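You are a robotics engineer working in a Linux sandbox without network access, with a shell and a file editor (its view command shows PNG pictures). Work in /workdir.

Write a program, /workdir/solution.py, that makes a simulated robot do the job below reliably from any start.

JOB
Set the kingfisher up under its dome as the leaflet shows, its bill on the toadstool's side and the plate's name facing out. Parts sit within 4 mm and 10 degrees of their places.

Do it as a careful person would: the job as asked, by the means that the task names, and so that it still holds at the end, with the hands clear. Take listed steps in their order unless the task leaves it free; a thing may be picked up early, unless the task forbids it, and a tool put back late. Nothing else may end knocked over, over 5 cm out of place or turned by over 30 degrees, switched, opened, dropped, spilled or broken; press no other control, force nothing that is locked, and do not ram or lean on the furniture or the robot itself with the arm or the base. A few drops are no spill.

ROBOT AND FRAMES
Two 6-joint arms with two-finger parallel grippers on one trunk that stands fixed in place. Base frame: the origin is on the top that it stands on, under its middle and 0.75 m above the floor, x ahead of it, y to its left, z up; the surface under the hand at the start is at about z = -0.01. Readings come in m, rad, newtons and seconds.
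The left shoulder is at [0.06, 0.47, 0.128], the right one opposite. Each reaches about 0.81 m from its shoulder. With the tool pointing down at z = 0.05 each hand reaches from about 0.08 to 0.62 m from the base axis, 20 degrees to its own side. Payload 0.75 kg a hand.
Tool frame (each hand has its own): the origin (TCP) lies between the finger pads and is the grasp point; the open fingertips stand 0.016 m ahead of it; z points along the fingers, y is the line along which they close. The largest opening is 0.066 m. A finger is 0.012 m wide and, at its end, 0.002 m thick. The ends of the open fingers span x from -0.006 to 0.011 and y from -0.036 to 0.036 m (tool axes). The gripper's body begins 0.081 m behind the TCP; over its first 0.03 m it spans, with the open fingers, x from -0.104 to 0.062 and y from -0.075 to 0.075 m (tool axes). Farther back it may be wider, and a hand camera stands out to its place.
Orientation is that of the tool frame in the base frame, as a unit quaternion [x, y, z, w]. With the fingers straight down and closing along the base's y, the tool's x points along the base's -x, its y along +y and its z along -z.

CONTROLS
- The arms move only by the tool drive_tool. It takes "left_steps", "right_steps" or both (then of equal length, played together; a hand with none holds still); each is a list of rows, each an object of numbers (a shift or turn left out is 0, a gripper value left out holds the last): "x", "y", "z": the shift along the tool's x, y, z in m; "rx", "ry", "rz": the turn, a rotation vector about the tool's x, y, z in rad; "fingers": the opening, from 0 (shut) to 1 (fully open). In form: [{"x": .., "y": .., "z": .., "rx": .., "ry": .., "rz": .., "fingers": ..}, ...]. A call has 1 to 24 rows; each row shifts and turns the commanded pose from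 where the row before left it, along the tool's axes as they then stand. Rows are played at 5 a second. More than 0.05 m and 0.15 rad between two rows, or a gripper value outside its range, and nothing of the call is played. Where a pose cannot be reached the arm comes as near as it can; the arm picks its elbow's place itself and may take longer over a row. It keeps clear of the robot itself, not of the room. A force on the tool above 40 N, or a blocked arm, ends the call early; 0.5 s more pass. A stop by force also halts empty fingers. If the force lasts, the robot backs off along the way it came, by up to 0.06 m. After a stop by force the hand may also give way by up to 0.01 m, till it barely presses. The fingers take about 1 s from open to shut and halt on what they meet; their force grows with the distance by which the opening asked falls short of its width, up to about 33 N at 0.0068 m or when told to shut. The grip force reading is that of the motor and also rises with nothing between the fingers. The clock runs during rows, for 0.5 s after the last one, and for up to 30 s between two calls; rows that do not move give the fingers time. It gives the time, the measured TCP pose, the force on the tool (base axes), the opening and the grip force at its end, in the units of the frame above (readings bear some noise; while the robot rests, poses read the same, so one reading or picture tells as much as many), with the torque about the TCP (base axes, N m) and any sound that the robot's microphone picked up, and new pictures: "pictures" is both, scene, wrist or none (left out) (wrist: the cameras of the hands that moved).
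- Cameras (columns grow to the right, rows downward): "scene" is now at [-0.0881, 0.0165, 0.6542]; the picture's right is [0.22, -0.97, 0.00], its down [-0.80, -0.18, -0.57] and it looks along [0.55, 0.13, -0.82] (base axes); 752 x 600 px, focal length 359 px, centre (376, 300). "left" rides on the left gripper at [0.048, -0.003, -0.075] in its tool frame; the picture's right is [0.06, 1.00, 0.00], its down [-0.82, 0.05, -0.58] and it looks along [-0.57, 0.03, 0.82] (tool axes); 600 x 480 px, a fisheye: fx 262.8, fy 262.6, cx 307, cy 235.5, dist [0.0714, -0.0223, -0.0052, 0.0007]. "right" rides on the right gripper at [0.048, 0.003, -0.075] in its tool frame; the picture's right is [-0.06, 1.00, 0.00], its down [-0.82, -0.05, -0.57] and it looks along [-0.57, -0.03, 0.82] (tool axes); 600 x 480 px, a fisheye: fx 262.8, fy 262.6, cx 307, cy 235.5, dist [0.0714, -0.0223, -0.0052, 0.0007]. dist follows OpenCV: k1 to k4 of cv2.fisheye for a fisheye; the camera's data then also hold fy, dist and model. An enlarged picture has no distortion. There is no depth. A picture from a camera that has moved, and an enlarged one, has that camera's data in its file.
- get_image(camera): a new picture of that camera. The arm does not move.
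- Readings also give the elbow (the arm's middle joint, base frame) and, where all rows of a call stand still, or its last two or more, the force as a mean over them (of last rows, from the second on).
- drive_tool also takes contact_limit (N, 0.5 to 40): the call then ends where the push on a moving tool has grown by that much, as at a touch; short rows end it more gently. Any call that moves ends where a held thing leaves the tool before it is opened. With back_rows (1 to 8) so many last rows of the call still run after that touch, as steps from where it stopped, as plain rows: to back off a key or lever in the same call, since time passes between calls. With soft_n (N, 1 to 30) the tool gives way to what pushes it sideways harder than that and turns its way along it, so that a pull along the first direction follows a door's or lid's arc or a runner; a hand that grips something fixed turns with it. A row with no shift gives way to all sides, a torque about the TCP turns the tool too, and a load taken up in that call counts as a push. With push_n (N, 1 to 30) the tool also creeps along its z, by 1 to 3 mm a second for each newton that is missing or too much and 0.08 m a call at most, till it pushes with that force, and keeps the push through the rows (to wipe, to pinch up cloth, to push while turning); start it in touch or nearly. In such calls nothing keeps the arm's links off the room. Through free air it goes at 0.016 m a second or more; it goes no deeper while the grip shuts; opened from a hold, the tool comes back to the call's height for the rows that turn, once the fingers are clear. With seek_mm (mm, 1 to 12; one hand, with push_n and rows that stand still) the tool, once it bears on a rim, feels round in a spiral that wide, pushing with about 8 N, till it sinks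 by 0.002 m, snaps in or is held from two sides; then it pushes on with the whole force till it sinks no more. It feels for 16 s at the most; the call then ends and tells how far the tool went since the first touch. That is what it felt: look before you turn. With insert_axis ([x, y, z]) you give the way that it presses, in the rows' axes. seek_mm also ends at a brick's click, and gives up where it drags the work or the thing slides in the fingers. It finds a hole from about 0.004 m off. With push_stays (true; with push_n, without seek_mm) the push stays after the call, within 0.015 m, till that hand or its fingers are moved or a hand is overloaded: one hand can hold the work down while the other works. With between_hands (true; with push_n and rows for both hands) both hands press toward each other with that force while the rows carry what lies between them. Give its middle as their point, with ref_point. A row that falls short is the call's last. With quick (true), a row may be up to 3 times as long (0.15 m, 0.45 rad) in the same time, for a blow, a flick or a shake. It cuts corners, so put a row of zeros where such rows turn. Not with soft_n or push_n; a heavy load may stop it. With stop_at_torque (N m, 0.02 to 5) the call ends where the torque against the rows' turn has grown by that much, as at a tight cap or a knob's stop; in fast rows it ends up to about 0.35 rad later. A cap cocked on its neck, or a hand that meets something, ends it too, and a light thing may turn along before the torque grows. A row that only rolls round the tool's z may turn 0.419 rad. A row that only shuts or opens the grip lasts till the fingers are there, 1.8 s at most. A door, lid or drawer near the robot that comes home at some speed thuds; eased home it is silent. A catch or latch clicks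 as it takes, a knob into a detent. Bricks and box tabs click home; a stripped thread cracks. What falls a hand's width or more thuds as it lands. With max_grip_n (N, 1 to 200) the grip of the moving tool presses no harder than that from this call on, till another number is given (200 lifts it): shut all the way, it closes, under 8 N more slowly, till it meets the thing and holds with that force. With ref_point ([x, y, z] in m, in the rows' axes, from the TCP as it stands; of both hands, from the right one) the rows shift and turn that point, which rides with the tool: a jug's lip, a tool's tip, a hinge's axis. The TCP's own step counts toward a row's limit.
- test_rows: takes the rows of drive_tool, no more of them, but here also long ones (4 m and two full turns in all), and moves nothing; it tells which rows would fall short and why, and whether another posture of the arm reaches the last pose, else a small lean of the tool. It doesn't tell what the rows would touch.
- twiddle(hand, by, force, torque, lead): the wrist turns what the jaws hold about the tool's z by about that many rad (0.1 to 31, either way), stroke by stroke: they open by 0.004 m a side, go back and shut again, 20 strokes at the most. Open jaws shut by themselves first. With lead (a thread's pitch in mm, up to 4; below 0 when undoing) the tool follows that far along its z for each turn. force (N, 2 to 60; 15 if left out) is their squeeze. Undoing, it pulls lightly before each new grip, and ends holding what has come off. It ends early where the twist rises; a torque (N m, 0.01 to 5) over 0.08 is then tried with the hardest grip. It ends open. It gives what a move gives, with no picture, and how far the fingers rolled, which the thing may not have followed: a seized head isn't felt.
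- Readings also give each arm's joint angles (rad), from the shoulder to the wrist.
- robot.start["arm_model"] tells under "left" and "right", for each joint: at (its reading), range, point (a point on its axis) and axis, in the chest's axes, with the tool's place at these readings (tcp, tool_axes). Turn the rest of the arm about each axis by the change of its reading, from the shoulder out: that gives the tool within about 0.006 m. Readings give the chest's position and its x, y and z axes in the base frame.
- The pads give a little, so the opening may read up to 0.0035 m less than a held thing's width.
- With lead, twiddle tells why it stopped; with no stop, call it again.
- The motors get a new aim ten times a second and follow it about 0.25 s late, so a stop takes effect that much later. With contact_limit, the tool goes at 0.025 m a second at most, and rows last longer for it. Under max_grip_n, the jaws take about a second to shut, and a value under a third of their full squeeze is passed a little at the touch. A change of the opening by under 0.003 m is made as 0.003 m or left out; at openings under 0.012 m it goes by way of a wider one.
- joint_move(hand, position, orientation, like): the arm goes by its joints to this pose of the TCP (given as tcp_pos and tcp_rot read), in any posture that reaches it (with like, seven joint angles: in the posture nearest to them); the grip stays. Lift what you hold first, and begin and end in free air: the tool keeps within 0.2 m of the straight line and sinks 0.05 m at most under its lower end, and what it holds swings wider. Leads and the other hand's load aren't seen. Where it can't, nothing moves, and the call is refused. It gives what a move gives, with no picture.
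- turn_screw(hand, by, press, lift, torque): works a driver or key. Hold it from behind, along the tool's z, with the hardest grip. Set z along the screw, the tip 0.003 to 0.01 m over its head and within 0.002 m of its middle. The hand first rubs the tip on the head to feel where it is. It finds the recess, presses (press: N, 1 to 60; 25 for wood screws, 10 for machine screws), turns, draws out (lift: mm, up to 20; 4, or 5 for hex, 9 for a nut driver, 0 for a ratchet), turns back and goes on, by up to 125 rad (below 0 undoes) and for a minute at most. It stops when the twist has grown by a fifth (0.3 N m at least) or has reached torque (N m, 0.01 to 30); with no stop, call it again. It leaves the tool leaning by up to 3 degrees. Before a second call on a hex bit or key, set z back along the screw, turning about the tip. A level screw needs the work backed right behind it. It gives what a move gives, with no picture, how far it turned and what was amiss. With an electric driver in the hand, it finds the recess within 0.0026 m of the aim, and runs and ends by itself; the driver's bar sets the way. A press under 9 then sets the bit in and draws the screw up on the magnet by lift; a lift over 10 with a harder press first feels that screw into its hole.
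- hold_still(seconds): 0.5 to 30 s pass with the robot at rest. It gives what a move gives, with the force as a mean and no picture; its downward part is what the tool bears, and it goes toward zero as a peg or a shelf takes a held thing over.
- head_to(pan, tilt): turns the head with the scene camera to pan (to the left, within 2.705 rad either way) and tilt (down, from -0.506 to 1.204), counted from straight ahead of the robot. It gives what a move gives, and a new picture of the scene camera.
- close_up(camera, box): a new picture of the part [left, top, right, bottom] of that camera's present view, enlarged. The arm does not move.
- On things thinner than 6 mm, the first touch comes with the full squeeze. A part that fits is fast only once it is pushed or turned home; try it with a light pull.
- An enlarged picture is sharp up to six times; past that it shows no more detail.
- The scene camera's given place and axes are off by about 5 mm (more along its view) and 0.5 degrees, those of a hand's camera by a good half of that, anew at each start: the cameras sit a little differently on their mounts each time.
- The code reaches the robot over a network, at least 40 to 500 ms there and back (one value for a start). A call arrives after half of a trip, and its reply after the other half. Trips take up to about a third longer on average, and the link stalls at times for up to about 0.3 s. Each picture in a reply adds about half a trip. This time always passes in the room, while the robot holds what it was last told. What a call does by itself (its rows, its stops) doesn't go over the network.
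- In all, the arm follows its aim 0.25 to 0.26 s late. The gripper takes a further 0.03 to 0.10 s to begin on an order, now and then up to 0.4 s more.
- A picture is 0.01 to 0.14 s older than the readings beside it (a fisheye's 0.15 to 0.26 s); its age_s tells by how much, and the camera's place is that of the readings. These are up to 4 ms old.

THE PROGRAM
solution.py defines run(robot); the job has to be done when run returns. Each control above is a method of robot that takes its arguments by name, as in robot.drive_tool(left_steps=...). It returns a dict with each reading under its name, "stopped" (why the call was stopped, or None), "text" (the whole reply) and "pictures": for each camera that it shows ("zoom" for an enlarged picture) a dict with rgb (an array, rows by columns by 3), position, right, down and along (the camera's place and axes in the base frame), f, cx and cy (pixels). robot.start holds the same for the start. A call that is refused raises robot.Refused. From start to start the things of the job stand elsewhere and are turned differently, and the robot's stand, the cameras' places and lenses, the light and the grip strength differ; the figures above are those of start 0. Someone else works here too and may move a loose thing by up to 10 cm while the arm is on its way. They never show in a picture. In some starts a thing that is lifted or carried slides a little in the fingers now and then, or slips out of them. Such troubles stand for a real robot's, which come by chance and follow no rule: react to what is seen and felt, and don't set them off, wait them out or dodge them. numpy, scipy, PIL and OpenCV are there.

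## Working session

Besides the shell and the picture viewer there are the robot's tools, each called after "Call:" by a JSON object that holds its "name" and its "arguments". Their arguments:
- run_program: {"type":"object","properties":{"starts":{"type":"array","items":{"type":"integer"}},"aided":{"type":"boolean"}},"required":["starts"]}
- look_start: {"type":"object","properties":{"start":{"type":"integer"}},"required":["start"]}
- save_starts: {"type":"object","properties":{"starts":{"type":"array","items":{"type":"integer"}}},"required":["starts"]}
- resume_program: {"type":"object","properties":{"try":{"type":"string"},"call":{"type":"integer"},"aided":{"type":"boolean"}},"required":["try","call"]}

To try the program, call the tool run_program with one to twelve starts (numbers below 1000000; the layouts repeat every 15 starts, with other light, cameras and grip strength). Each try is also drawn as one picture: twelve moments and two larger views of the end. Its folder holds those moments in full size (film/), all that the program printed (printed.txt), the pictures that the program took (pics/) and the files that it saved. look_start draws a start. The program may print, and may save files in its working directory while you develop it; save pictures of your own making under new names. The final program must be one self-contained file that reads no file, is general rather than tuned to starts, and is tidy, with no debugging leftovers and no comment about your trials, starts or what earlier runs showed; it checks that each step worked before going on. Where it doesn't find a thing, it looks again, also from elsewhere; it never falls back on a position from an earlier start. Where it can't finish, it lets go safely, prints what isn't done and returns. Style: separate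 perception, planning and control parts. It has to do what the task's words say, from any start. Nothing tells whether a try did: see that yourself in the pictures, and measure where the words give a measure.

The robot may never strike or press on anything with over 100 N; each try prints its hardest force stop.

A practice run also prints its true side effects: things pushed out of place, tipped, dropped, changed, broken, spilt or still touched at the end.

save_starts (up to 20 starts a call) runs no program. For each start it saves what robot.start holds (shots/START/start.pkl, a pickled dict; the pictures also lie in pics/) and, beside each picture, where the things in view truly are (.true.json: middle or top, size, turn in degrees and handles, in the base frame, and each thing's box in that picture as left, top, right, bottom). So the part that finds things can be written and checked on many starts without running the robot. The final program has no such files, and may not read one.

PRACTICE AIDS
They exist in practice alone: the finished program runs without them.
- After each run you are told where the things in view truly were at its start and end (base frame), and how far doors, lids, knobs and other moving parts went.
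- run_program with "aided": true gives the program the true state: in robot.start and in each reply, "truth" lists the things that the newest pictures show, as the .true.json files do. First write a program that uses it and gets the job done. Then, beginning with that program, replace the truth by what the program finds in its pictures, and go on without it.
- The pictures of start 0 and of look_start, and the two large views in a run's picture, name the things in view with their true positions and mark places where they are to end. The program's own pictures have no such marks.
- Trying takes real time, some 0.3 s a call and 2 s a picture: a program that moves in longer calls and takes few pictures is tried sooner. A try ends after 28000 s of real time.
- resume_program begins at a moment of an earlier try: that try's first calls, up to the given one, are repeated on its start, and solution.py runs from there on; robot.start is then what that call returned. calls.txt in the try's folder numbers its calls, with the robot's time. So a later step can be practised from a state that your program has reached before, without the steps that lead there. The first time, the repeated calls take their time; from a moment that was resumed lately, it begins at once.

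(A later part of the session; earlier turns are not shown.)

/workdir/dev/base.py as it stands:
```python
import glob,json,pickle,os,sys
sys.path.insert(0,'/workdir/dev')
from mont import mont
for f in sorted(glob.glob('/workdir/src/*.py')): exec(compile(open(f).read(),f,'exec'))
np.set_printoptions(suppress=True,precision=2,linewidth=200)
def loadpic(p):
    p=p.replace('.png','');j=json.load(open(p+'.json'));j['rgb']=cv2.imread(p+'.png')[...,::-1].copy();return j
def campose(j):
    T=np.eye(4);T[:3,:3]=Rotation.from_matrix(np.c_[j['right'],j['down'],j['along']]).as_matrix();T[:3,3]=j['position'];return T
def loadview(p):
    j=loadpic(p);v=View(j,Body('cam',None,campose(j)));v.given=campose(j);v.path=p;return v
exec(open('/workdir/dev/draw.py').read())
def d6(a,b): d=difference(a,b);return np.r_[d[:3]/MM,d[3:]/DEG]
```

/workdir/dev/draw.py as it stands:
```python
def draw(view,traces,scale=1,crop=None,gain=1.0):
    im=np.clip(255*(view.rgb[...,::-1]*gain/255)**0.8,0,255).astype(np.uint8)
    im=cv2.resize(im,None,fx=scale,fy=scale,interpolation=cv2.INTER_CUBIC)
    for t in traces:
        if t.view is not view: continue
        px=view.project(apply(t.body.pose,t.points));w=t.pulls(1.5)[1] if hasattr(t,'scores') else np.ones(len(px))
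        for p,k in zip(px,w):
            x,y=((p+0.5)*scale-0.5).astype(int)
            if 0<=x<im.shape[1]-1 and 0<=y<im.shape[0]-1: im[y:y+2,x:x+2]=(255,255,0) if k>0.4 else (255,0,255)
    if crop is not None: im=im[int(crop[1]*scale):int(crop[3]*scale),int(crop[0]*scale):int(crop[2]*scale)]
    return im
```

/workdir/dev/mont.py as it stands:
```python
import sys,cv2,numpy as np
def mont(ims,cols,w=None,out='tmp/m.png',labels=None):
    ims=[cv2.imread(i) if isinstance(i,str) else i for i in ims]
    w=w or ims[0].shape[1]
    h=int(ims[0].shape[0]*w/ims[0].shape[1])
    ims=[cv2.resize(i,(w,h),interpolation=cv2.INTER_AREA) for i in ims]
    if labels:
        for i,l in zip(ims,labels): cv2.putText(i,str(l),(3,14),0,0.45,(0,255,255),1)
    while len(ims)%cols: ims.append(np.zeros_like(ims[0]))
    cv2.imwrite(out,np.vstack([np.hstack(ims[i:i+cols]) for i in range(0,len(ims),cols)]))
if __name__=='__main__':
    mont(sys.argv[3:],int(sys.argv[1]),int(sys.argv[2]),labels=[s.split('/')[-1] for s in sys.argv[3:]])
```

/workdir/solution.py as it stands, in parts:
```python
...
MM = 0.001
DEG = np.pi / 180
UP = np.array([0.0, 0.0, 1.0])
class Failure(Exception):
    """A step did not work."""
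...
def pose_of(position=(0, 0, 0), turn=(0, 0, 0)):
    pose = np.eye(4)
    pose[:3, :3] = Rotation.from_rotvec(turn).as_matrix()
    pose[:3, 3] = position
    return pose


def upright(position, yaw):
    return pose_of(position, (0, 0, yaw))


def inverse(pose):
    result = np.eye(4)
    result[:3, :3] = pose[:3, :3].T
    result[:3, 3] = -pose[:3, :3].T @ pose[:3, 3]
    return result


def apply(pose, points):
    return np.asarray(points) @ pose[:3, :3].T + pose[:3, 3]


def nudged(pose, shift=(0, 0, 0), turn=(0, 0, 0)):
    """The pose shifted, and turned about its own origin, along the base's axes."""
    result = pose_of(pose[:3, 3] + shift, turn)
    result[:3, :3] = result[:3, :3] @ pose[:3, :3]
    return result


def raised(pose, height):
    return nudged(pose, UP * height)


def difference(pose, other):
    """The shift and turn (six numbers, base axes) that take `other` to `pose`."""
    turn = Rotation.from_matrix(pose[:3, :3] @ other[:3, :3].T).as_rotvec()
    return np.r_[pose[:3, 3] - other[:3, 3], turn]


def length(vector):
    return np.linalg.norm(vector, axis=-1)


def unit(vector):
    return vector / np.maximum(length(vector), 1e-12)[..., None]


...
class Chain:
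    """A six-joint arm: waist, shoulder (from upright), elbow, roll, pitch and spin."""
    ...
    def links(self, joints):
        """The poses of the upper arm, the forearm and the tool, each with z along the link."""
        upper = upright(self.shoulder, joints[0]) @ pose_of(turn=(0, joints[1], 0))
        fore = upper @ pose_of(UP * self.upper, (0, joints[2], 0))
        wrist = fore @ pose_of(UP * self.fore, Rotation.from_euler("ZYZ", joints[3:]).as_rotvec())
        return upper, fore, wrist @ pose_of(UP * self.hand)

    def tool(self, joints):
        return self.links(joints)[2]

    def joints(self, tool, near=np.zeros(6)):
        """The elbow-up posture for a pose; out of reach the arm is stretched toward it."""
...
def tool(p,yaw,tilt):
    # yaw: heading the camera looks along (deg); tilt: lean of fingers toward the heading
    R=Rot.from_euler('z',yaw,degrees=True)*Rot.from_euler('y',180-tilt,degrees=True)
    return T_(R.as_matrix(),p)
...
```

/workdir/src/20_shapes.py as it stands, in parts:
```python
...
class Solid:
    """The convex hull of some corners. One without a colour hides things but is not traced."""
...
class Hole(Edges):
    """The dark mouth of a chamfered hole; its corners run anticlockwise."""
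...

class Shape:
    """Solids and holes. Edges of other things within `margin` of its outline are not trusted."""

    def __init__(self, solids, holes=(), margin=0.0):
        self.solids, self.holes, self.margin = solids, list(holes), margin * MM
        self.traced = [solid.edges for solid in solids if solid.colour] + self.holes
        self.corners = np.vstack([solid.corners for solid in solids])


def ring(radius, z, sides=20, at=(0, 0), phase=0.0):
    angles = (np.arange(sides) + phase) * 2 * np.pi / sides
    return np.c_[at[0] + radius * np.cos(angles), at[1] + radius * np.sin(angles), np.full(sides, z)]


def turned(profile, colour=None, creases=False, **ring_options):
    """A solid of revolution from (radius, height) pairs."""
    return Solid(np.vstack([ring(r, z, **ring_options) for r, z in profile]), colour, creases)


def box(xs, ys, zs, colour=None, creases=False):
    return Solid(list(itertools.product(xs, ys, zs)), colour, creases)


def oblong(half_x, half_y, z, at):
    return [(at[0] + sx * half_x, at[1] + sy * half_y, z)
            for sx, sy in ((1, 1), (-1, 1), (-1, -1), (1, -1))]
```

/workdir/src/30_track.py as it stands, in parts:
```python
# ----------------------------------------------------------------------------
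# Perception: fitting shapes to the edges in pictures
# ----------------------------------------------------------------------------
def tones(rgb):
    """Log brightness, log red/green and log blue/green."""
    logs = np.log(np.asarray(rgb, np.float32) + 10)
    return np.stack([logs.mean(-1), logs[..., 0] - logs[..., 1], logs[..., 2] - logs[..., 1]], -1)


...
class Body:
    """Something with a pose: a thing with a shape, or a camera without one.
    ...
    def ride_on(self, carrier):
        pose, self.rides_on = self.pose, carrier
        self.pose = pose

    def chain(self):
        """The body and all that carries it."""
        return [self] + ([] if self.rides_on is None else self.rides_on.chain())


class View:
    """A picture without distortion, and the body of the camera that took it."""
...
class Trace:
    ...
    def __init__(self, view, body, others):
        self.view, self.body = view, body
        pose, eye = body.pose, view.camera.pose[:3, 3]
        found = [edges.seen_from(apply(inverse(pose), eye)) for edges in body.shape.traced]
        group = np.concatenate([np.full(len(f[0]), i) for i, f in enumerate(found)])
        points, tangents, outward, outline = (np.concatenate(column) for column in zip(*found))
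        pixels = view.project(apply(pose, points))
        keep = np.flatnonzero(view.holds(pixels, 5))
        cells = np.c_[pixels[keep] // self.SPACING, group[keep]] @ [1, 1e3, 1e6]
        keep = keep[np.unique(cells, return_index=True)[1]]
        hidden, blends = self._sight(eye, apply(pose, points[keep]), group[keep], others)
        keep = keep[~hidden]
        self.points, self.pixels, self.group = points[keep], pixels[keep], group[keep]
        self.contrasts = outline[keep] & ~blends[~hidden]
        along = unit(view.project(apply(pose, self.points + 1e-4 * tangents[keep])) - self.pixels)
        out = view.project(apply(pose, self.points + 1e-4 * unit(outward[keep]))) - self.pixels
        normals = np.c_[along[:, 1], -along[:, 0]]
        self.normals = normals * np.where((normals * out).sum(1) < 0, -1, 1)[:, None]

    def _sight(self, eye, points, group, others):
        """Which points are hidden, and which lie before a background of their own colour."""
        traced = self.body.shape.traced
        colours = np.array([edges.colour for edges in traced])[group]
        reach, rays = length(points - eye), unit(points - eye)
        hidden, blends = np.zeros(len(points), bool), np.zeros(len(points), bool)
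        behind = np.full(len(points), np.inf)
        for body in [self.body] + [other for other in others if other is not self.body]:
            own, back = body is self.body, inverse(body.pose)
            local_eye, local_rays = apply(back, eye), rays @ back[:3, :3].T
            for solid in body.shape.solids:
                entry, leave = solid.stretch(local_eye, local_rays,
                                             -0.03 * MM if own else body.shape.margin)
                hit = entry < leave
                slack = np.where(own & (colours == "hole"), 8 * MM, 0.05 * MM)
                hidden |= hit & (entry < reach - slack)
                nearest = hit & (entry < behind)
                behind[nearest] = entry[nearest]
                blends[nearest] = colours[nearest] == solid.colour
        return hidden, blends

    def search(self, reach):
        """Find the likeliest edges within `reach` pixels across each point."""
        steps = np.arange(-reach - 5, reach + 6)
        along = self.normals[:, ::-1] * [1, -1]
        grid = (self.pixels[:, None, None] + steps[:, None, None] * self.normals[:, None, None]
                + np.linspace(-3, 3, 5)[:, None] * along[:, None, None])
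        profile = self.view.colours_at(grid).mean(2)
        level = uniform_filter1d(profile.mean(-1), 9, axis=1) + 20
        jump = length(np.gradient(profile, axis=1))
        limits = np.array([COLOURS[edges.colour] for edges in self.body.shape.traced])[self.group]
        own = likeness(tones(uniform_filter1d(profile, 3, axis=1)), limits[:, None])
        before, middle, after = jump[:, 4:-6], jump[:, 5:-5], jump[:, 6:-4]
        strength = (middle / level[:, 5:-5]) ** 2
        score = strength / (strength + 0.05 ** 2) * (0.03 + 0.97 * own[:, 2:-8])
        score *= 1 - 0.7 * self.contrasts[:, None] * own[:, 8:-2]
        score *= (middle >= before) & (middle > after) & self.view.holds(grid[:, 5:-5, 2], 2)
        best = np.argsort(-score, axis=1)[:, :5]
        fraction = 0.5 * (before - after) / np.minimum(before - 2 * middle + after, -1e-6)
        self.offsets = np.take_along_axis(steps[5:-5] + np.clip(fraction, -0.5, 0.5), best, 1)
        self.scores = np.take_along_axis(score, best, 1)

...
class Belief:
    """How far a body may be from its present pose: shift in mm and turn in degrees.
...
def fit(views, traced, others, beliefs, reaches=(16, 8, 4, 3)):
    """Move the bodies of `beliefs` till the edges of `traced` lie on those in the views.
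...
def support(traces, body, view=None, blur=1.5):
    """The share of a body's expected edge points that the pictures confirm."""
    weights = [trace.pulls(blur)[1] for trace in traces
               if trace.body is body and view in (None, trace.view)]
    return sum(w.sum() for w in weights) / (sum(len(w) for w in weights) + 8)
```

```bash
cd /workdir; cat > src/25_models.py <<'E'
# Limits of each colour's log brightness, log red/green and log blue/green.
COLOURS = {
    "table": ((4.2, 5.1), (-0.12, 0.0), (-0.40, -0.24)),
    "wood": ((3.8, 5.6), (0.22, 0.55), (-0.90, -0.42)),
    "moss": ((3.2, 5.0), (-0.2, 0.03), (-1.3, -0.45)),
    "ebony": ((2.5, 4.2), (0.02, 0.35), (-0.4, 0.0)),
    "hole": ((0.0, 3.4), (-0.2, 0.4), (-0.8, 0.1)),
    "bark": ((2.9, 4.45), (0.15, 0.5), (-0.7, -0.2)),
    "stem": ((3.0, 4.7), (-0.15, 0.15), (-1.6, -0.55)),
    "cap": ((3.0, 5.2), (0.7, 2.2), (-0.6, 0.1)),
    "cream": ((3.7, 5.6), (0.02, 0.4), (-0.6, -0.12)),
    "brass": ((3.0, 5.4), (0.05, 0.7), (-2.0, -0.7)),
    "blue": ((2.9, 5.0), (-1.5, -0.25), (-0.2, 0.4)),
    "horn": ((2.5, 4.0), (-0.05, 0.3), (-0.4, 0.0)),
    "wire": ((3.3, 5.6), (-0.1, 0.3), (-0.5, 0.0)),
    "finger": ((0.0, 4.0), (-0.1, 0.2), (-0.5, 0.05)),
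    "paper": ((4.8, 5.7), (0.03, 0.2), (-0.3, -0.08)),
    "glass": ((0.0, 9.0), (-9.0, 9.0), (-9.0, 9.0)),
}
TONE_TOLERANCE = np.array([0.2, 0.05, 0.08])
TABLE_RGB = np.array([112.0, 120.0, 85.0])

# Places on the plinth, in mm from the middle of the moss; the plate's slot is on the -y side.
MORTISE = (6, 0)
RUSH_HOLES = ((-22, 36), (26, 36))
TOADSTOOL_HOLE = (-20, -38)
SLOT = (0, -78.5)
RIM_LEVEL = -7
WIRE_Y = 6.5


def plinth_shape():
    solids = [turned([(92, -30), (92, -26.4)], "ebony", sides=48),
              turned([(89.1, -26.4), (89.1, -9.2), (87.9, RIM_LEVEL)], "ebony", sides=48),
              turned([(62, RIM_LEVEL), (62, 0)], "moss", sides=24)]
    holes = [Hole(oblong(8.35, 5.3, -1.2, MORTISE)), Hole(oblong(15.7, 2.7, RIM_LEVEL - 1.2, SLOT)),
             Hole(ring(3.3, -1.2, at=TOADSTOOL_HOLE))]
    return Shape(solids, holes + [Hole(ring(2.25, -1.2, at=at)) for at in RUSH_HOLES], margin=-0.5)


def block_shape(half_length, half_width):
    return Shape([box((-half_length, half_length), (-half_width, half_width), (-24, 0), "wood", True)],
                 margin=-0.5)


def stump_shape():
    """Two seven-sided columns make the fourteen ridges."""
    tiers = ([({{s_r0=18}}, 0), ({{s_r1=16}}, {{s_z1=9}})], [({{s_r1=16}}, {{s_z1=9}}), ({{s_r2=15.6}}, 32)])
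    solids = [turned(tier, "bark", creases=True, sides=7, phase=phase)
              for tier in tiers for phase in (0.25, 0.75)]
    solids.append(box((-{{s_tx=8}}, {{s_tx=8}}), (-{{s_ty=5}}, {{s_ty=5}}), ({{s_tz=-15}}, 0), "wood"))
    return Shape(solids, [Hole(ring({{s_hr=1.8}}, {{s_hz=31}}, at=(0, y))) for y in (-WIRE_Y, WIRE_Y)], margin=0.2)


def bulrush_shape():
    return Shape([turned([({{r_p0=1.4}}, -15), ({{r_p=2}}, {{r_pz=-14}}), ({{r_p=2}}, 0)], "stem", sides=12),
                  turned([({{r_c=4.5}}, 0), ({{r_c=4.5}}, {{r_cz=3}})], "stem"),
                  turned([({{r_s0=2}}, {{r_cz=3}}), ({{r_s1=1.8}}, {{r_z0=66}})], "stem", sides=12),
                  turned([({{r_h0=3.5}}, {{r_z0=66}}), ({{r_h=6.5}}, {{r_z1=69}}), ({{r_h=6.5}}, {{r_z2=97}}), ({{r_h3=3}}, {{r_z3=101}})], "bark"),
                  turned([({{r_t=0.8}}, {{r_z3=101}}), ({{r_t=0.8}}, {{r_z4=110}})], "stem", sides=8)], margin=0.5)


def toadstool_shape():
    cap = [({{t_r0=9}}, {{t_z0=18}}), ({{t_r1=11.8}}, 20), ({{t_r2=12}}, 23), ({{t_r3=11.3}}, 27), ({{t_r4=8.6}}, 31), ({{t_r5=3}}, 34)]
    return Shape([turned([({{t_p0=2.2}}, -15), ({{t_p=3}}, {{t_pz=-14}}), ({{t_p=3}}, 0)], "cream"),
                  turned([({{t_s0=6.5}}, 0), ({{t_s1=5}}, {{t_sz=8}})], "cream"),
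                  turned([({{t_s1=5}}, {{t_sz=8}}), ({{t_s2=4.5}}, {{t_z0=18}})], "cream"),
                  turned(cap, "cap")], margin=0.5)


def bird_shape():
    """The bill points along -x; the wires hang from the origin."""
    def oval(centre, axis, sections, colour):
        across = np.array([axis[2], 0, -axis[0]])
        return Solid([np.add(centre, np.multiply(axis, at)) + across * (shift + depth * c) + (0, width * s, 0)
                      for at, shift, depth, width in sections for c, s, _ in ring(1, 0, 14)], colour)

    body = oval((0, 0, 30), (-0.66, 0, 0.75),
                [({{b_a0=-33}}, {{b_s0=5}}, {{b_d0=3}}, {{b_w0=5}}), (-22, {{b_s1=2}}, {{b_d1=11}}, {{b_w1=11}}), (-10, {{b_s2=1}}, {{b_d2=15.5}}, {{b_w2=15}}),
                 (3, {{b_s3=0}}, {{b_d3=16}}, {{b_w3=16}}), (15, {{b_s4=0}}, {{b_d4=14}}, {{b_w4=13}}), (29, {{b_s5=-1}}, {{b_d5=9.5}}, {{b_w5=9}})], "blue")
    head = oval(({{h_x=-20.5}}, 0, {{h_z=59.5}}), (-1, 0, 0),
                [(-11.5, 0, 3, 3), (-8, {{h_s1=0}}, {{h_d1=8}}, {{h_w1=7.5}}), (-3, {{h_s2=0}}, {{h_d2=10.5}}, {{h_w2=10}}),
                 (3, 0, {{h_d3=10.5}}, {{h_w3=10}}), (8, {{h_s4=0}}, {{h_d4=8}}, {{h_w4=7.5}}), (11.5, {{h_s5=0}}, {{h_d5=3}}, {{h_w5=3}})], "blue")
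    bill = oval((-31, 0, {{l_z=58.5}}), (-1, 0, 0), [(0, 0, {{l_d=3.2}}, {{l_w=2.7}}), ({{l_l=21.5}}, {{l_s=-2.5}}, 0.4, 0.4)], "horn")
    wires = [turned([({{w_r=1.4}}, -15), ({{w_r=1.4}}, 0)], "wire", sides=12, at=(0, y)) for y in (-WIRE_Y, WIRE_Y)]
    feet = [box((-6, 3), (y - 3, y + 3), (0, 3)) for y in (-WIRE_Y, WIRE_Y)]
    return Shape([body, head, bill] + wires + feet, margin=1.0)


def plate_shape():
    return Shape([box((-{{p_x=23}}, {{p_x=23}}), (-{{p_y=2}}, {{p_y=2}}), ({{p_z0=1}}, {{p_z1=18}}), "brass", True),
                  box((-{{p_tx=15}}, {{p_tx=15}}), (-{{p_ty=2}}, {{p_ty=2}}), ({{p_tz=-9}}, {{p_z0=1}}), "brass")], margin=0.5)


def dome_shape():
    bell = [(68, 0), (68, {{d_z=105}}), ({{d_r1=66}}, 118), ({{d_r2=60}}, 131), ({{d_r3=50}}, 143), ({{d_r4=37}}, 153), (22, {{d_z5=160}}), (8, {{d_z6=163}})]
    knob = [({{k_r0=9}}, {{k_z0=174}}), ({{k_r1=13.7}}, {{k_z1=177}}), ({{k_r2=13.7}}, {{k_z2=186}}), ({{k_r3=10}}, {{k_z3=189}})]
    return Shape([turned(bell, "glass", sides=36), turned(knob, "glass"),
                  turned([({{k_n=8}}, {{d_z6=163}}), ({{k_n=8}}, {{k_z0=174}})], "glass")],
                 [GlassRim(ring({{d_ri=66}}, 0, 48))], clear=True)


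def finger_shape(side):
    root = [(-18.8, 4.4, -30), (15.3, 4.4, -30), (-15.8, 19, -30), (17.6, 19, -30)]
    tip = list(itertools.product((-2.4, 7.6), (-0.15, 1.2), (16,)))
    knuckle = list(itertools.product((-27, 25), (7, 24), (-55, -80)))
    mirror = (1, side, 1)
    return Shape([Solid(np.multiply(tip + root, mirror), "finger"),
                  Solid(np.multiply(root + knuckle, mirror) + (0, 0, 0.5))], margin=1.0)


def hand_shape():
    """The rail, the wrist, the hand camera and the housing opposite it."""
    return Shape([box((-26, 26), (-76, 76), (-108, -80)), box((-32, 32), (-36, 36), (-215, -108)),
                  box((38, 66), (-15, 10), (-100, -71)), box((-118, -26), (-24, 24), (-150, -98))],
                 margin=3.0)


def link_shape(half_width, span):
    return Shape([box((-half_width, half_width), (-half_width, half_width), span)], margin=8.0)


E
python3 - <<'E'
import re
s=open('/workdir/src/20_shapes.py').read()
s=s.replace('''class Shape:
    """Solids and holes. Edges of other things within `margin` of its outline are not trusted."""

    def __init__(self, solids, holes=(), margin=0.0):
        self.solids, self.holes, self.margin = solids, list(holes), margin * MM
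''','''class GlassRim(Hole):
    """A ring that shows all round, through glass."""

    def __init__(self, corners):
        super().__init__(corners)
        self.colour = "glass"

    def seen_from(self, eye):
        return self.points, self.tangents, self.second, ~self.creases


class Shape:
    """Solids and holes. Edges of other things within `margin` of its outline are not trusted."""

    def __init__(self, solids, holes=(), margin=0.0, clear=False):
        self.solids, self.holes, self.margin = solids, list(holes), margin * MM
        self.clear = clear
''')
open('/workdir/src/20_shapes.py','w').write(s)
s=open('/workdir/src/30_track.py').read()
s=s.replace('''            own, back = body is self.body, inverse(body.pose)
''','''            if body.shape.clear or body is self.view.camera.rides_on:
                continue
            own, back = body is self.body, inverse(body.pose)
''')
s=s.replace("self.contrasts = outline[keep] & ~blends[~hidden]","self.contrasts = outline[keep] & ~blends[~hidden] & (not body.shape.clear)")
s=s.replace("score = strength / (strength + 0.05 ** 2) *","faint = 0.015 if self.body.shape.clear else 0.04\n        score = strength / (strength + faint ** 2) *")
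open('/workdir/src/30_track.py','w').write(s)
E
cat > src/40_eyes.py <<'E'
# ----------------------------------------------------------------------------
# Perception: the cameras, and where the hand truly is
# ----------------------------------------------------------------------------

def camera_pose(picture):
    axes = np.c_[picture["right"], picture["down"], picture["along"]]
    return pose_of(picture["position"], Rotation.from_matrix(axes).as_rotvec())


def tool_pose(readings, side):
    return pose_of(readings[side + "_tcp_pos"], Rotation.from_quat(readings[side + "_tcp_rot"]).as_rotvec())


class Camera(Body):
    """One of the robot's cameras. Its colours are balanced on the table's green."""

    def __init__(self, robot, name, rides_on=None):
        self.robot, self.lens = robot, robot.start["pictures"][name]
        super().__init__(name, None, camera_pose(self.lens))
        self.ride_on(rides_on)
        self.size = np.array(self.lens["rgb"].shape[1::-1])
        rgb = cv2.blur(np.asarray(self.lens["rgb"], np.float32), (5, 5)).reshape(-1, 3)
        tone = tones(rgb)
        green = (tone[:, 0] > 3.9) & (abs(tone[:, 1] + 0.08) < 0.1) & (abs(tone[:, 2] + 0.32) < 0.13)
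        self.gains = TABLE_RGB / np.median(rgb[green], axis=0) if green.sum() > 2000 else 1.0

    def pixels(self, points):
        """Where points lie in the camera's whole picture."""
        lens, local = self.lens, apply(inverse(self.pose), points)
        angle = np.minimum(np.arctan2(length(local[:, :2]), local[:, 2]), 1.0)
        if lens.get("model") == "fisheye":
            radius = angle * np.polyval([*lens["dist"][::-1], 1], angle ** 2)
        else:
            radius = np.tan(angle)
        return unit(local[:, :2]) * lens["f"] * radius[:, None] + (lens["cx"], lens["cy"])

    def view_of(self, points, border=8):
        """A new, enlarged picture of the region round the points."""
        pixels = self.pixels(points)
        low = np.clip(pixels.min(0) - border, 0, self.size - 40)
        high = np.clip(pixels.max(0) + border, low + 40, self.size)
        reply = self.robot.close_up(camera=self.name, box=[int(v) for v in (*low, *high)])
        return View(reply["pictures"]["zoom"], self, self.gains)

    def whole_view(self):
        return View(self.robot.get_image(camera=self.name)["pictures"][self.name], self, self.gains)


class Hand(Body):
    """A gripper and its arm. Its pose is the true one: the motors' reading, corrected by sight."""

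    def __init__(self, robot, side):
        self.reading = Body("reading", None, tool_pose(robot.start, side))
        super().__init__(side, hand_shape(), np.eye(4), self.reading)
        self.chain_model = Chain(robot.start["arm_model"][side], robot.start["chest position"])
        self.camera = Camera(robot, side, self)
        self.fingers = [Body("finger", finger_shape(sign), np.eye(4), self) for sign in (1, -1)]
        self.links = [Body("upper arm", link_shape(25, (0, 330)), np.eye(4)),
                      Body("forearm", link_shape(32, (-30, 325)), np.eye(4))]
        self.joints = np.zeros(6)
        self.opening = 0.0
        self.note(robot.start)

    def note(self, readings):
        self.reading.pose = tool_pose(readings, self.name)
        self.joints = self.chain_model.joints(self.reading.pose, self.joints)
        self.opening = readings[self.name + "_opening"]
        for finger, sign in zip(self.fingers, (1, -1)):
            finger.local = pose_of((0, sign * self.opening / 2, 0))
        for link, pose in zip(self.links, self.chain_model.links(self.joints)):
            link.pose = pose

    def bodies(self):
        return [self] + self.fingers + self.links


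E
cat > src/60_arm.py <<'E'
# ----------------------------------------------------------------------------
# Control: moving a soft arm exactly
# ----------------------------------------------------------------------------

FULL_OPENING = 0.066


class Stopped(Failure):
    """The robot ended a move early."""


class Arm:
    """Drives one hand. Each joint's command leads it by what its friction takes."""

    def __init__(self, robot, hand):
        self.robot, self.hand, self.chain = robot, hand, hand.chain_model
        self.command = hand.reading.pose.copy()

    def _play(self, poses, opening=None, rests=1, **options):
        """Send commanded poses as rows, then let the arm come to rest."""
        rows = []
        for pose in list(poses) + [poses[-1] if len(poses) else self.command] * rests:
            step = difference(inverse(self.command) @ pose, np.eye(4))
            rows.append(dict(zip(("x", "y", "z", "rx", "ry", "rz"), map(float, step))))
            self.command = pose
        if opening is not None:
            rows[0]["fingers"] = float(np.clip(opening / FULL_OPENING, 0, 1))
        for first in range(0, len(rows), 24):
            reply = self.robot.drive_tool(**{self.hand.name + "_steps": rows[first:first + 24]}, **options)
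            self.hand.note(reply)
            self.reply = reply  # DEV
            if reply["stopped"]:
                self.command = self.chain.tool(self.hand.joints + self._friction(self.hand.joints)[0])
                raise Stopped(reply["stopped"])

    def _friction(self, joints):
        """The middle and the half width (rad) of the band in which a command moves no joint."""
        reach = self.chain.upper * np.sin(joints[1]) + self.chain.fore * np.sin(joints[1] + joints[2])
        return (np.array([0, 6 - 66 * reach, -5, 0, -2, 0]) / 1000,
                np.array([2.8, 6 + 33 * reach, 8.5, 3.5, 5, 3]) / 1000)

    def _commands(self, postures):
        """Commanded poses that bring the arm through these postures."""
        at = self.hand.joints.copy()
        lead = self.chain.joints(self.command, at) - at - self._friction(at)[0]
        poses = []
        for posture in postures:
            middle, half = self._friction(posture)
            moves = abs(posture - at) > 0.0012
            way = np.sign(posture - at)
            lead = np.where(moves, way * np.clip(way * lead, 0.85 * half, 1.5 * half + 0.012), lead)
            at = np.where(moves, posture, at)
            poses.append(self.chain.tool(at + middle + lead))
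        return poses

    def posture_for(self, pose):
        """The joint readings at which the hand truly has this pose."""
        return self.chain.joints(pose @ inverse(self.hand.local), self.hand.joints)

    def swing(self, postures, opening=None, stride=0.03):
        """Go through postures, joint by joint, in rows of about `stride`."""
        path = [self.hand.joints]
        for posture in postures:
            start = path[-1]
            tools = [self.chain.tool(q) for q in np.linspace(start, posture, 9)]
            steps = np.array([difference(b, a) for a, b in zip(tools, tools[1:])])
            count = 8 * max(length(steps[:, :3]).max(), length(steps[:, 3:]).max() * 0.28) / stride
            path += list(np.linspace(start, posture, int(count) + 2)[1:])
        self._play([self.chain.tool(q + self._friction(q)[0]) for q in path[1:]], opening, rests=2)

    def move(self, pose, stride=0.006, opening=None):
        """Go straight to a true pose of the hand."""
        start = self.hand.pose
        way = difference(pose, start)
        count = int(max(length(way[:3]), length(way[3:]) * 0.25) / stride) + 2
        postures = [self.posture_for(nudged(start, way[:3] * k, way[3:] * k))
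                    for k in np.arange(1, count + 1) / count]
        if min(map(self.chain.ease, postures)) < -0.1:
            raise Failure("the place is out of reach")
        self._play(self._commands(postures), opening)

    def settle(self, pose, point=(0, 0, 0), within=0.5 * MM, tries=4, stride=0.006):
        """Move, and correct till a point of the tool frame is where it should be."""
        for _ in range(tries):
            self.move(pose, stride)
            miss = apply(self.hand.pose, point) - apply(pose, point)
            log("    settle", miss / MM, difference(self.hand.pose, pose)[3:] / DEG, level=2)  # DEV
            if length(miss * (1, 1, 0.5)) < within:
                break

    def reset(self, pose):
        """Go to a pose in free air by the joints, so that the command is known exactly."""
        reply = self.robot.joint_move(hand=self.hand.name, position=pose[:3, 3].tolist(),
                                      orientation=Rotation.from_matrix(pose[:3, :3]).as_quat().tolist())
        self.command = pose
        self.hand.note(reply)

    def open(self, opening):
        self._play([], opening, rests=3)

    def grip(self, force):
        self._play([], 0.0, rests=6, max_grip_n=force)


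E
cat > dev/devlog.py <<'E'
import pickle as _pk, os as _os, time as _time
np.set_printoptions(suppress=True, precision=1, linewidth=220)
_LOG = None
def log(*a, level=1):
    global _LOG
    if _LOG is None: _LOG = open('log.txt', 'w')
    print(('' if level == 1 else '~') + f'[{_ST["n"]} {_ST["t"]:.0f}s]', *[f'{x:.2f}' if isinstance(x, float) else x for x in a], file=_LOG, flush=True)
_ST = dict(n=0, t=0.0, snap=0, truth=None)
class Spy:
    def __init__(s, robot): s._r = robot; s.start = robot.start; s.Refused = robot.Refused
    def __getattr__(s, name):
        def f(**k):
            _ST['n'] += 1
            r = getattr(s._r, name)(**k)
            _ST['t'] = r.get('t', _ST['t'])
            if r.get('truth'): _ST['truth'] = r['truth']
            extra = {a: b for a, b in r.items() if not a.startswith(('left_', 'right_', 'chest', 'head', 'left joints', 'right joints')) and a not in ('text', 't', 'pictures', 'truth') and 'times;' not in a and b is not None}
            if extra: log('REPLY', name, extra)
            return r
        return f
def snap(tag, views, traces, bodies=()):
    _os.makedirs('snap', exist_ok=True)
    n = f'snap/{_ST["n"]:04d}_{tag.replace(" ", "_")}'
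    ims = [draw(v, traces) for v in views]
    cv2.imwrite(n + '.jpg', np.hstack([cv2.resize(i, (int(i.shape[1] * 600 / i.shape[0]), 600)) for i in ims]), [1, 88])
    _pk.dump(dict(views=[dict(jpg=cv2.imencode('.jpg', np.clip(v.rgb, 0, 255).astype(np.uint8), [1, 97, cv2.IMWRITE_JPEG_SAMPLING_FACTOR, cv2.IMWRITE_JPEG_SAMPLING_FACTOR_444])[1], f=v.f, cx=v.centre[0] + .5, cy=v.centre[1] + .5, pose=v.camera.pose, name=v.camera.name) for v in views],
                  bodies=[(b.name, b.pose) for b in bodies]), open(n + '.pkl', 'wb'))
def d6(a, b=np.eye(4)): d = difference(a, b); return np.r_[d[:3] / MM, d[3:] / DEG]
E
cat > dev/build.py <<'E'
import glob,re,sys
def source(dev=True):
    s=''.join(open(f).read() for f in sorted(glob.glob('/workdir/src/*.py')))
    s=re.sub(r'\{\{\w+=([-\d.]+)\}\}',r'\1',s)
    if not dev: return ''.join(l for l in s.splitlines(True) if not l.rstrip().endswith('# DEV')).rstrip()+'\n'
    return s+'\n'+open('/workdir/dev/draw.py').read()+open('/workdir/dev/devlog.py').read()
if __name__=='__main__':
    a=sys.argv[1:]
    if a==['final']: s=source(False)
    else: s=source()+''.join(open(f).read() for f in a)+'\n_run=run\ndef run(robot): _run(Spy(robot))\n'
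    open('/workdir/solution.py','w').write(s);compile(s,'solution.py','exec')
E
python3 - <<'E'
s=open('/workdir/dev/base.py').read()
s=s.replace("for f in sorted(glob.glob('/workdir/src/*.py')): exec(compile(open(f).read(),f,'exec'))","from build import source\nopen('/workdir/tmp/_all.py','w').write(source());exec(compile(source(),'/workdir/tmp/_all.py','exec'))\ndef log(*a,level=1): print(*a)\ndef snap(*a): pass")
open('/workdir/dev/base.py','w').write(s)
E
cat > dev/exp1.py <<'E'
PAD=np.array([2.5,0,9])*MM
def grasp(point,heading,tilt):
    T=upright(np.array(point)*MM,heading*DEG)@pose_of(turn=(0,np.pi-tilt*DEG,0));return T@pose_of(-PAD)
def run(robot):
    scene=Camera(robot,'scene');hand=Hand(robot,'left');arm=Arm(robot,hand)
    rh=Hand(robot,'right');ra=Arm(robot,rh)
    arm.reset(grasp((320,540,250),0,-15))
    v=hand.camera.view_of(apply(hand.pose,np.array([(0,-45,25),(0,45,25),(0,0,-30)])*MM))
    tr=fit([v],hand.fingers,[],[Belief(hand.camera,3,.2)],(40,20,10,5,3));log('fingers',support(tr,hand.fingers[0]),hand.camera.local[:3,3]/MM);snap('f',[v],tr)
    pl=Body('plinth',plinth_shape(),upright([.335,.099,.02],-94*DEG));g=Body('gblock',block_shape(85,25),upright([.306,.312,.014],-109*DEG));b=Body('bblock',block_shape(105,30),upright([.156,.271,.014],-101*DEG))
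    mk=lambda n,s,x,h:Body(n,s,pose_of((x*MM,0,0)),h)
    st,bi,pt=mk('stump',stump_shape(),-75,b),mk('bird',bird_shape(),0,b),mk('plate',plate_shape(),75,b)
    r1,r2,td=mk('bulrush',bulrush_shape(),-60,g),mk('bulrush',bulrush_shape(),0,g),mk('toadstool',toadstool_shape(),60,g)
    bi.local=pose_of((0,0,0),(0,-4*DEG,0))
    ALL=[pl,g,b,st,bi,pt,r1,r2,td]+hand.bodies()
    for h in (pl,g,b):
        v=scene.view_of(apply(h.pose,h.shape.corners));tr=fit([v],[h],ALL,[Belief(h,10,(.5,.5,3))],(40,20,10,5,3));log(h.name,support(tr,h),d6(h.pose))
    def look(host,part,tag,wide=False,extra=[]):
        pts=np.vstack([apply(part.pose,part.shape.corners),apply(host.pose,host.shape.corners)])
        vs=[hand.camera.view_of(pts,15),scene.view_of(pts)]
        fit(vs[1:],[host],ALL,[Belief(host,(3,3,.1),(.05,.05,2))],(12,6,3))
        fit(vs[:1],[host],ALL,[Belief(hand,8,3)],(50,25,12,6) if wide else (16,8))
        tr=fit(vs,[host,part]+extra,ALL,[Belief(hand,3,1),Belief(part,2,3)]+[Belief(e,.3,1) for e in extra],(12,6,4,3))
        log(part.name,tag,'sup',np.array([support(tr,x,v) for x in (host,part) for v in vs])*100,'part',d6(inverse(host.pose)@part.pose),'inhand',d6(inverse(hand.pose)@part.pose@G),'corr',d6(hand.local),'open',hand.opening/MM,arm.reply['left_contact_force'])
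        snap(part.name+'_'+tag,vs,tr,ALL)
    def goto(T,op=None):
        a=hand.pose.copy();a[2,3]=max(a[2,3],.24);c=T.copy();c[2,3]=max(c[2,3],.24)
        arm.move(a,0.025);arm.swing([arm.posture_for(c)],op);arm.move(T,0.025)
    for part,pnt,hd,tilt,w,seat,F in ((st,(0,0,23),38.6,5,30,(6,0,0),20),(r1,(0,0,84),60,25,13,(26,36,0),15),(r2,(0,0,84),60,25,13,(-22,36,0),15),(td,(0,0,23),60,30,24,(-20,-38,0),15),(bi,(-20.5,0,59.5),35,25,21,(6,0,32),15),(pt,(0,0,11),90,30,46,(0,-78.5,-7),15)):
        host=part.rides_on;G=grasp(pnt,hd,tilt);back=lambda d:pose_of((0,0,-d*MM))
        goto(part.pose@G@back(50),min(.066,(w+24)*MM));look(host,part,'hover',True)
        arm.settle(part.pose@G@back(20));look(host,part,'near')
        arm.settle(part.pose@G);look(host,part,'at')
        arm.settle(part.pose@G)
        arm.grip(F);look(host,part,'grip');part.ride_on(hand);P0=hand.pose
        arm.move(raised(P0,.008),.002);look(host,part,'lift8')
        arm.move(raised(P0,.03),.004);look(host,part,'lift30')
        S=pl.pose@pose_of(np.array(seat)*MM);ex=[st] if part is bi else []
        tgt=lambda h:(st.pose@pose_of(UP*.032) if part is bi else pl.pose@pose_of(np.array(seat)*MM))@pose_of(UP*h*MM)@inverse(part.local)
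        goto(tgt(50));look(pl,part,'over',True,ex)
        D=9 if part is pt else 15
        for h in (D+12,D+4,D+2,D-4,D-8,0,-1):
            arm.settle(tgt(h),apply(part.local,(0,0,-D*MM)),tries=4 if h>D else 1,stride=.003);look(pl,part,f'h{h}',False,ex)
        part.ride_on(pl);arm.open(hand.opening+.012);look(pl,part,'open',False,ex)
        arm.move(hand.pose@back(45));look(pl,part,'back',False,ex)
E
python3 dev/build.py dev/exp1.py
```

```text
(no output)
```

Call:
{"name": "run_program", "arguments": {"starts": [0]}}

```text
start 0: the program ran to its end; ended at 479 s after 420 calls; force stops 0; side effects: none; picture: runs/006_start0/film.png
truly, at the start (base frame, m): stump middle [0.17, 0.345, 0.023], turned -101.0 degrees; bulrush middle [0.326, 0.369, 0.057], turned -109.0 degrees; bulrush middle [0.306, 0.312, 0.057], turned -109.0 degrees; toadstool middle [0.287, 0.255, 0.024], turned -109.0 degrees; wired kingfisher middle [0.159, 0.287, 0.042], turned -101.0 degrees; kingfisher plate middle [0.142, 0.197, 0.019], turned -101.0 degrees; knobbed dome middle [0.246, -0.123, 0.085], turned -120.0 degrees; groundwork block middle [0.306, 0.312, 0.002], turned -109.0 degrees; bird block middle [0.156, 0.271, 0.002], turned -101.0 degrees; mossy plinth middle [0.335, 0.099, 0.005], turned -94.0 degrees; kingfisher leaflet middle [0.595, 0.097, 0.123], turned -84.0 degrees
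truly, at the end (base frame, m): stump middle [0.337, 0.091, 0.029], turned -94.0 degrees; bulrush middle [0.372, 0.069, 0.063], turned -96.0 degrees; bulrush middle [0.374, 0.117, 0.063], turned -87.0 degrees; toadstool middle [0.3, 0.119, 0.03], turned -89.0 degrees; wired kingfisher middle [0.339, 0.199, 0.008], turned 47.0 degrees; kingfisher plate middle [0.179, 0.21, 0.019], turned -80.0 degrees; knobbed dome middle [0.246, -0.123, 0.085], turned -120.0 degrees; mossy plinth middle [0.337, 0.097, 0.005], turned -93.0 degrees; bird block middle [0.167, 0.284, 0.002], turned -81.0 degrees; groundwork block middle [0.305, 0.311, 0.002], turned -109.0 degrees; kingfisher leaflet middle [0.595, 0.097, 0.123], turned -84.0 degrees
```

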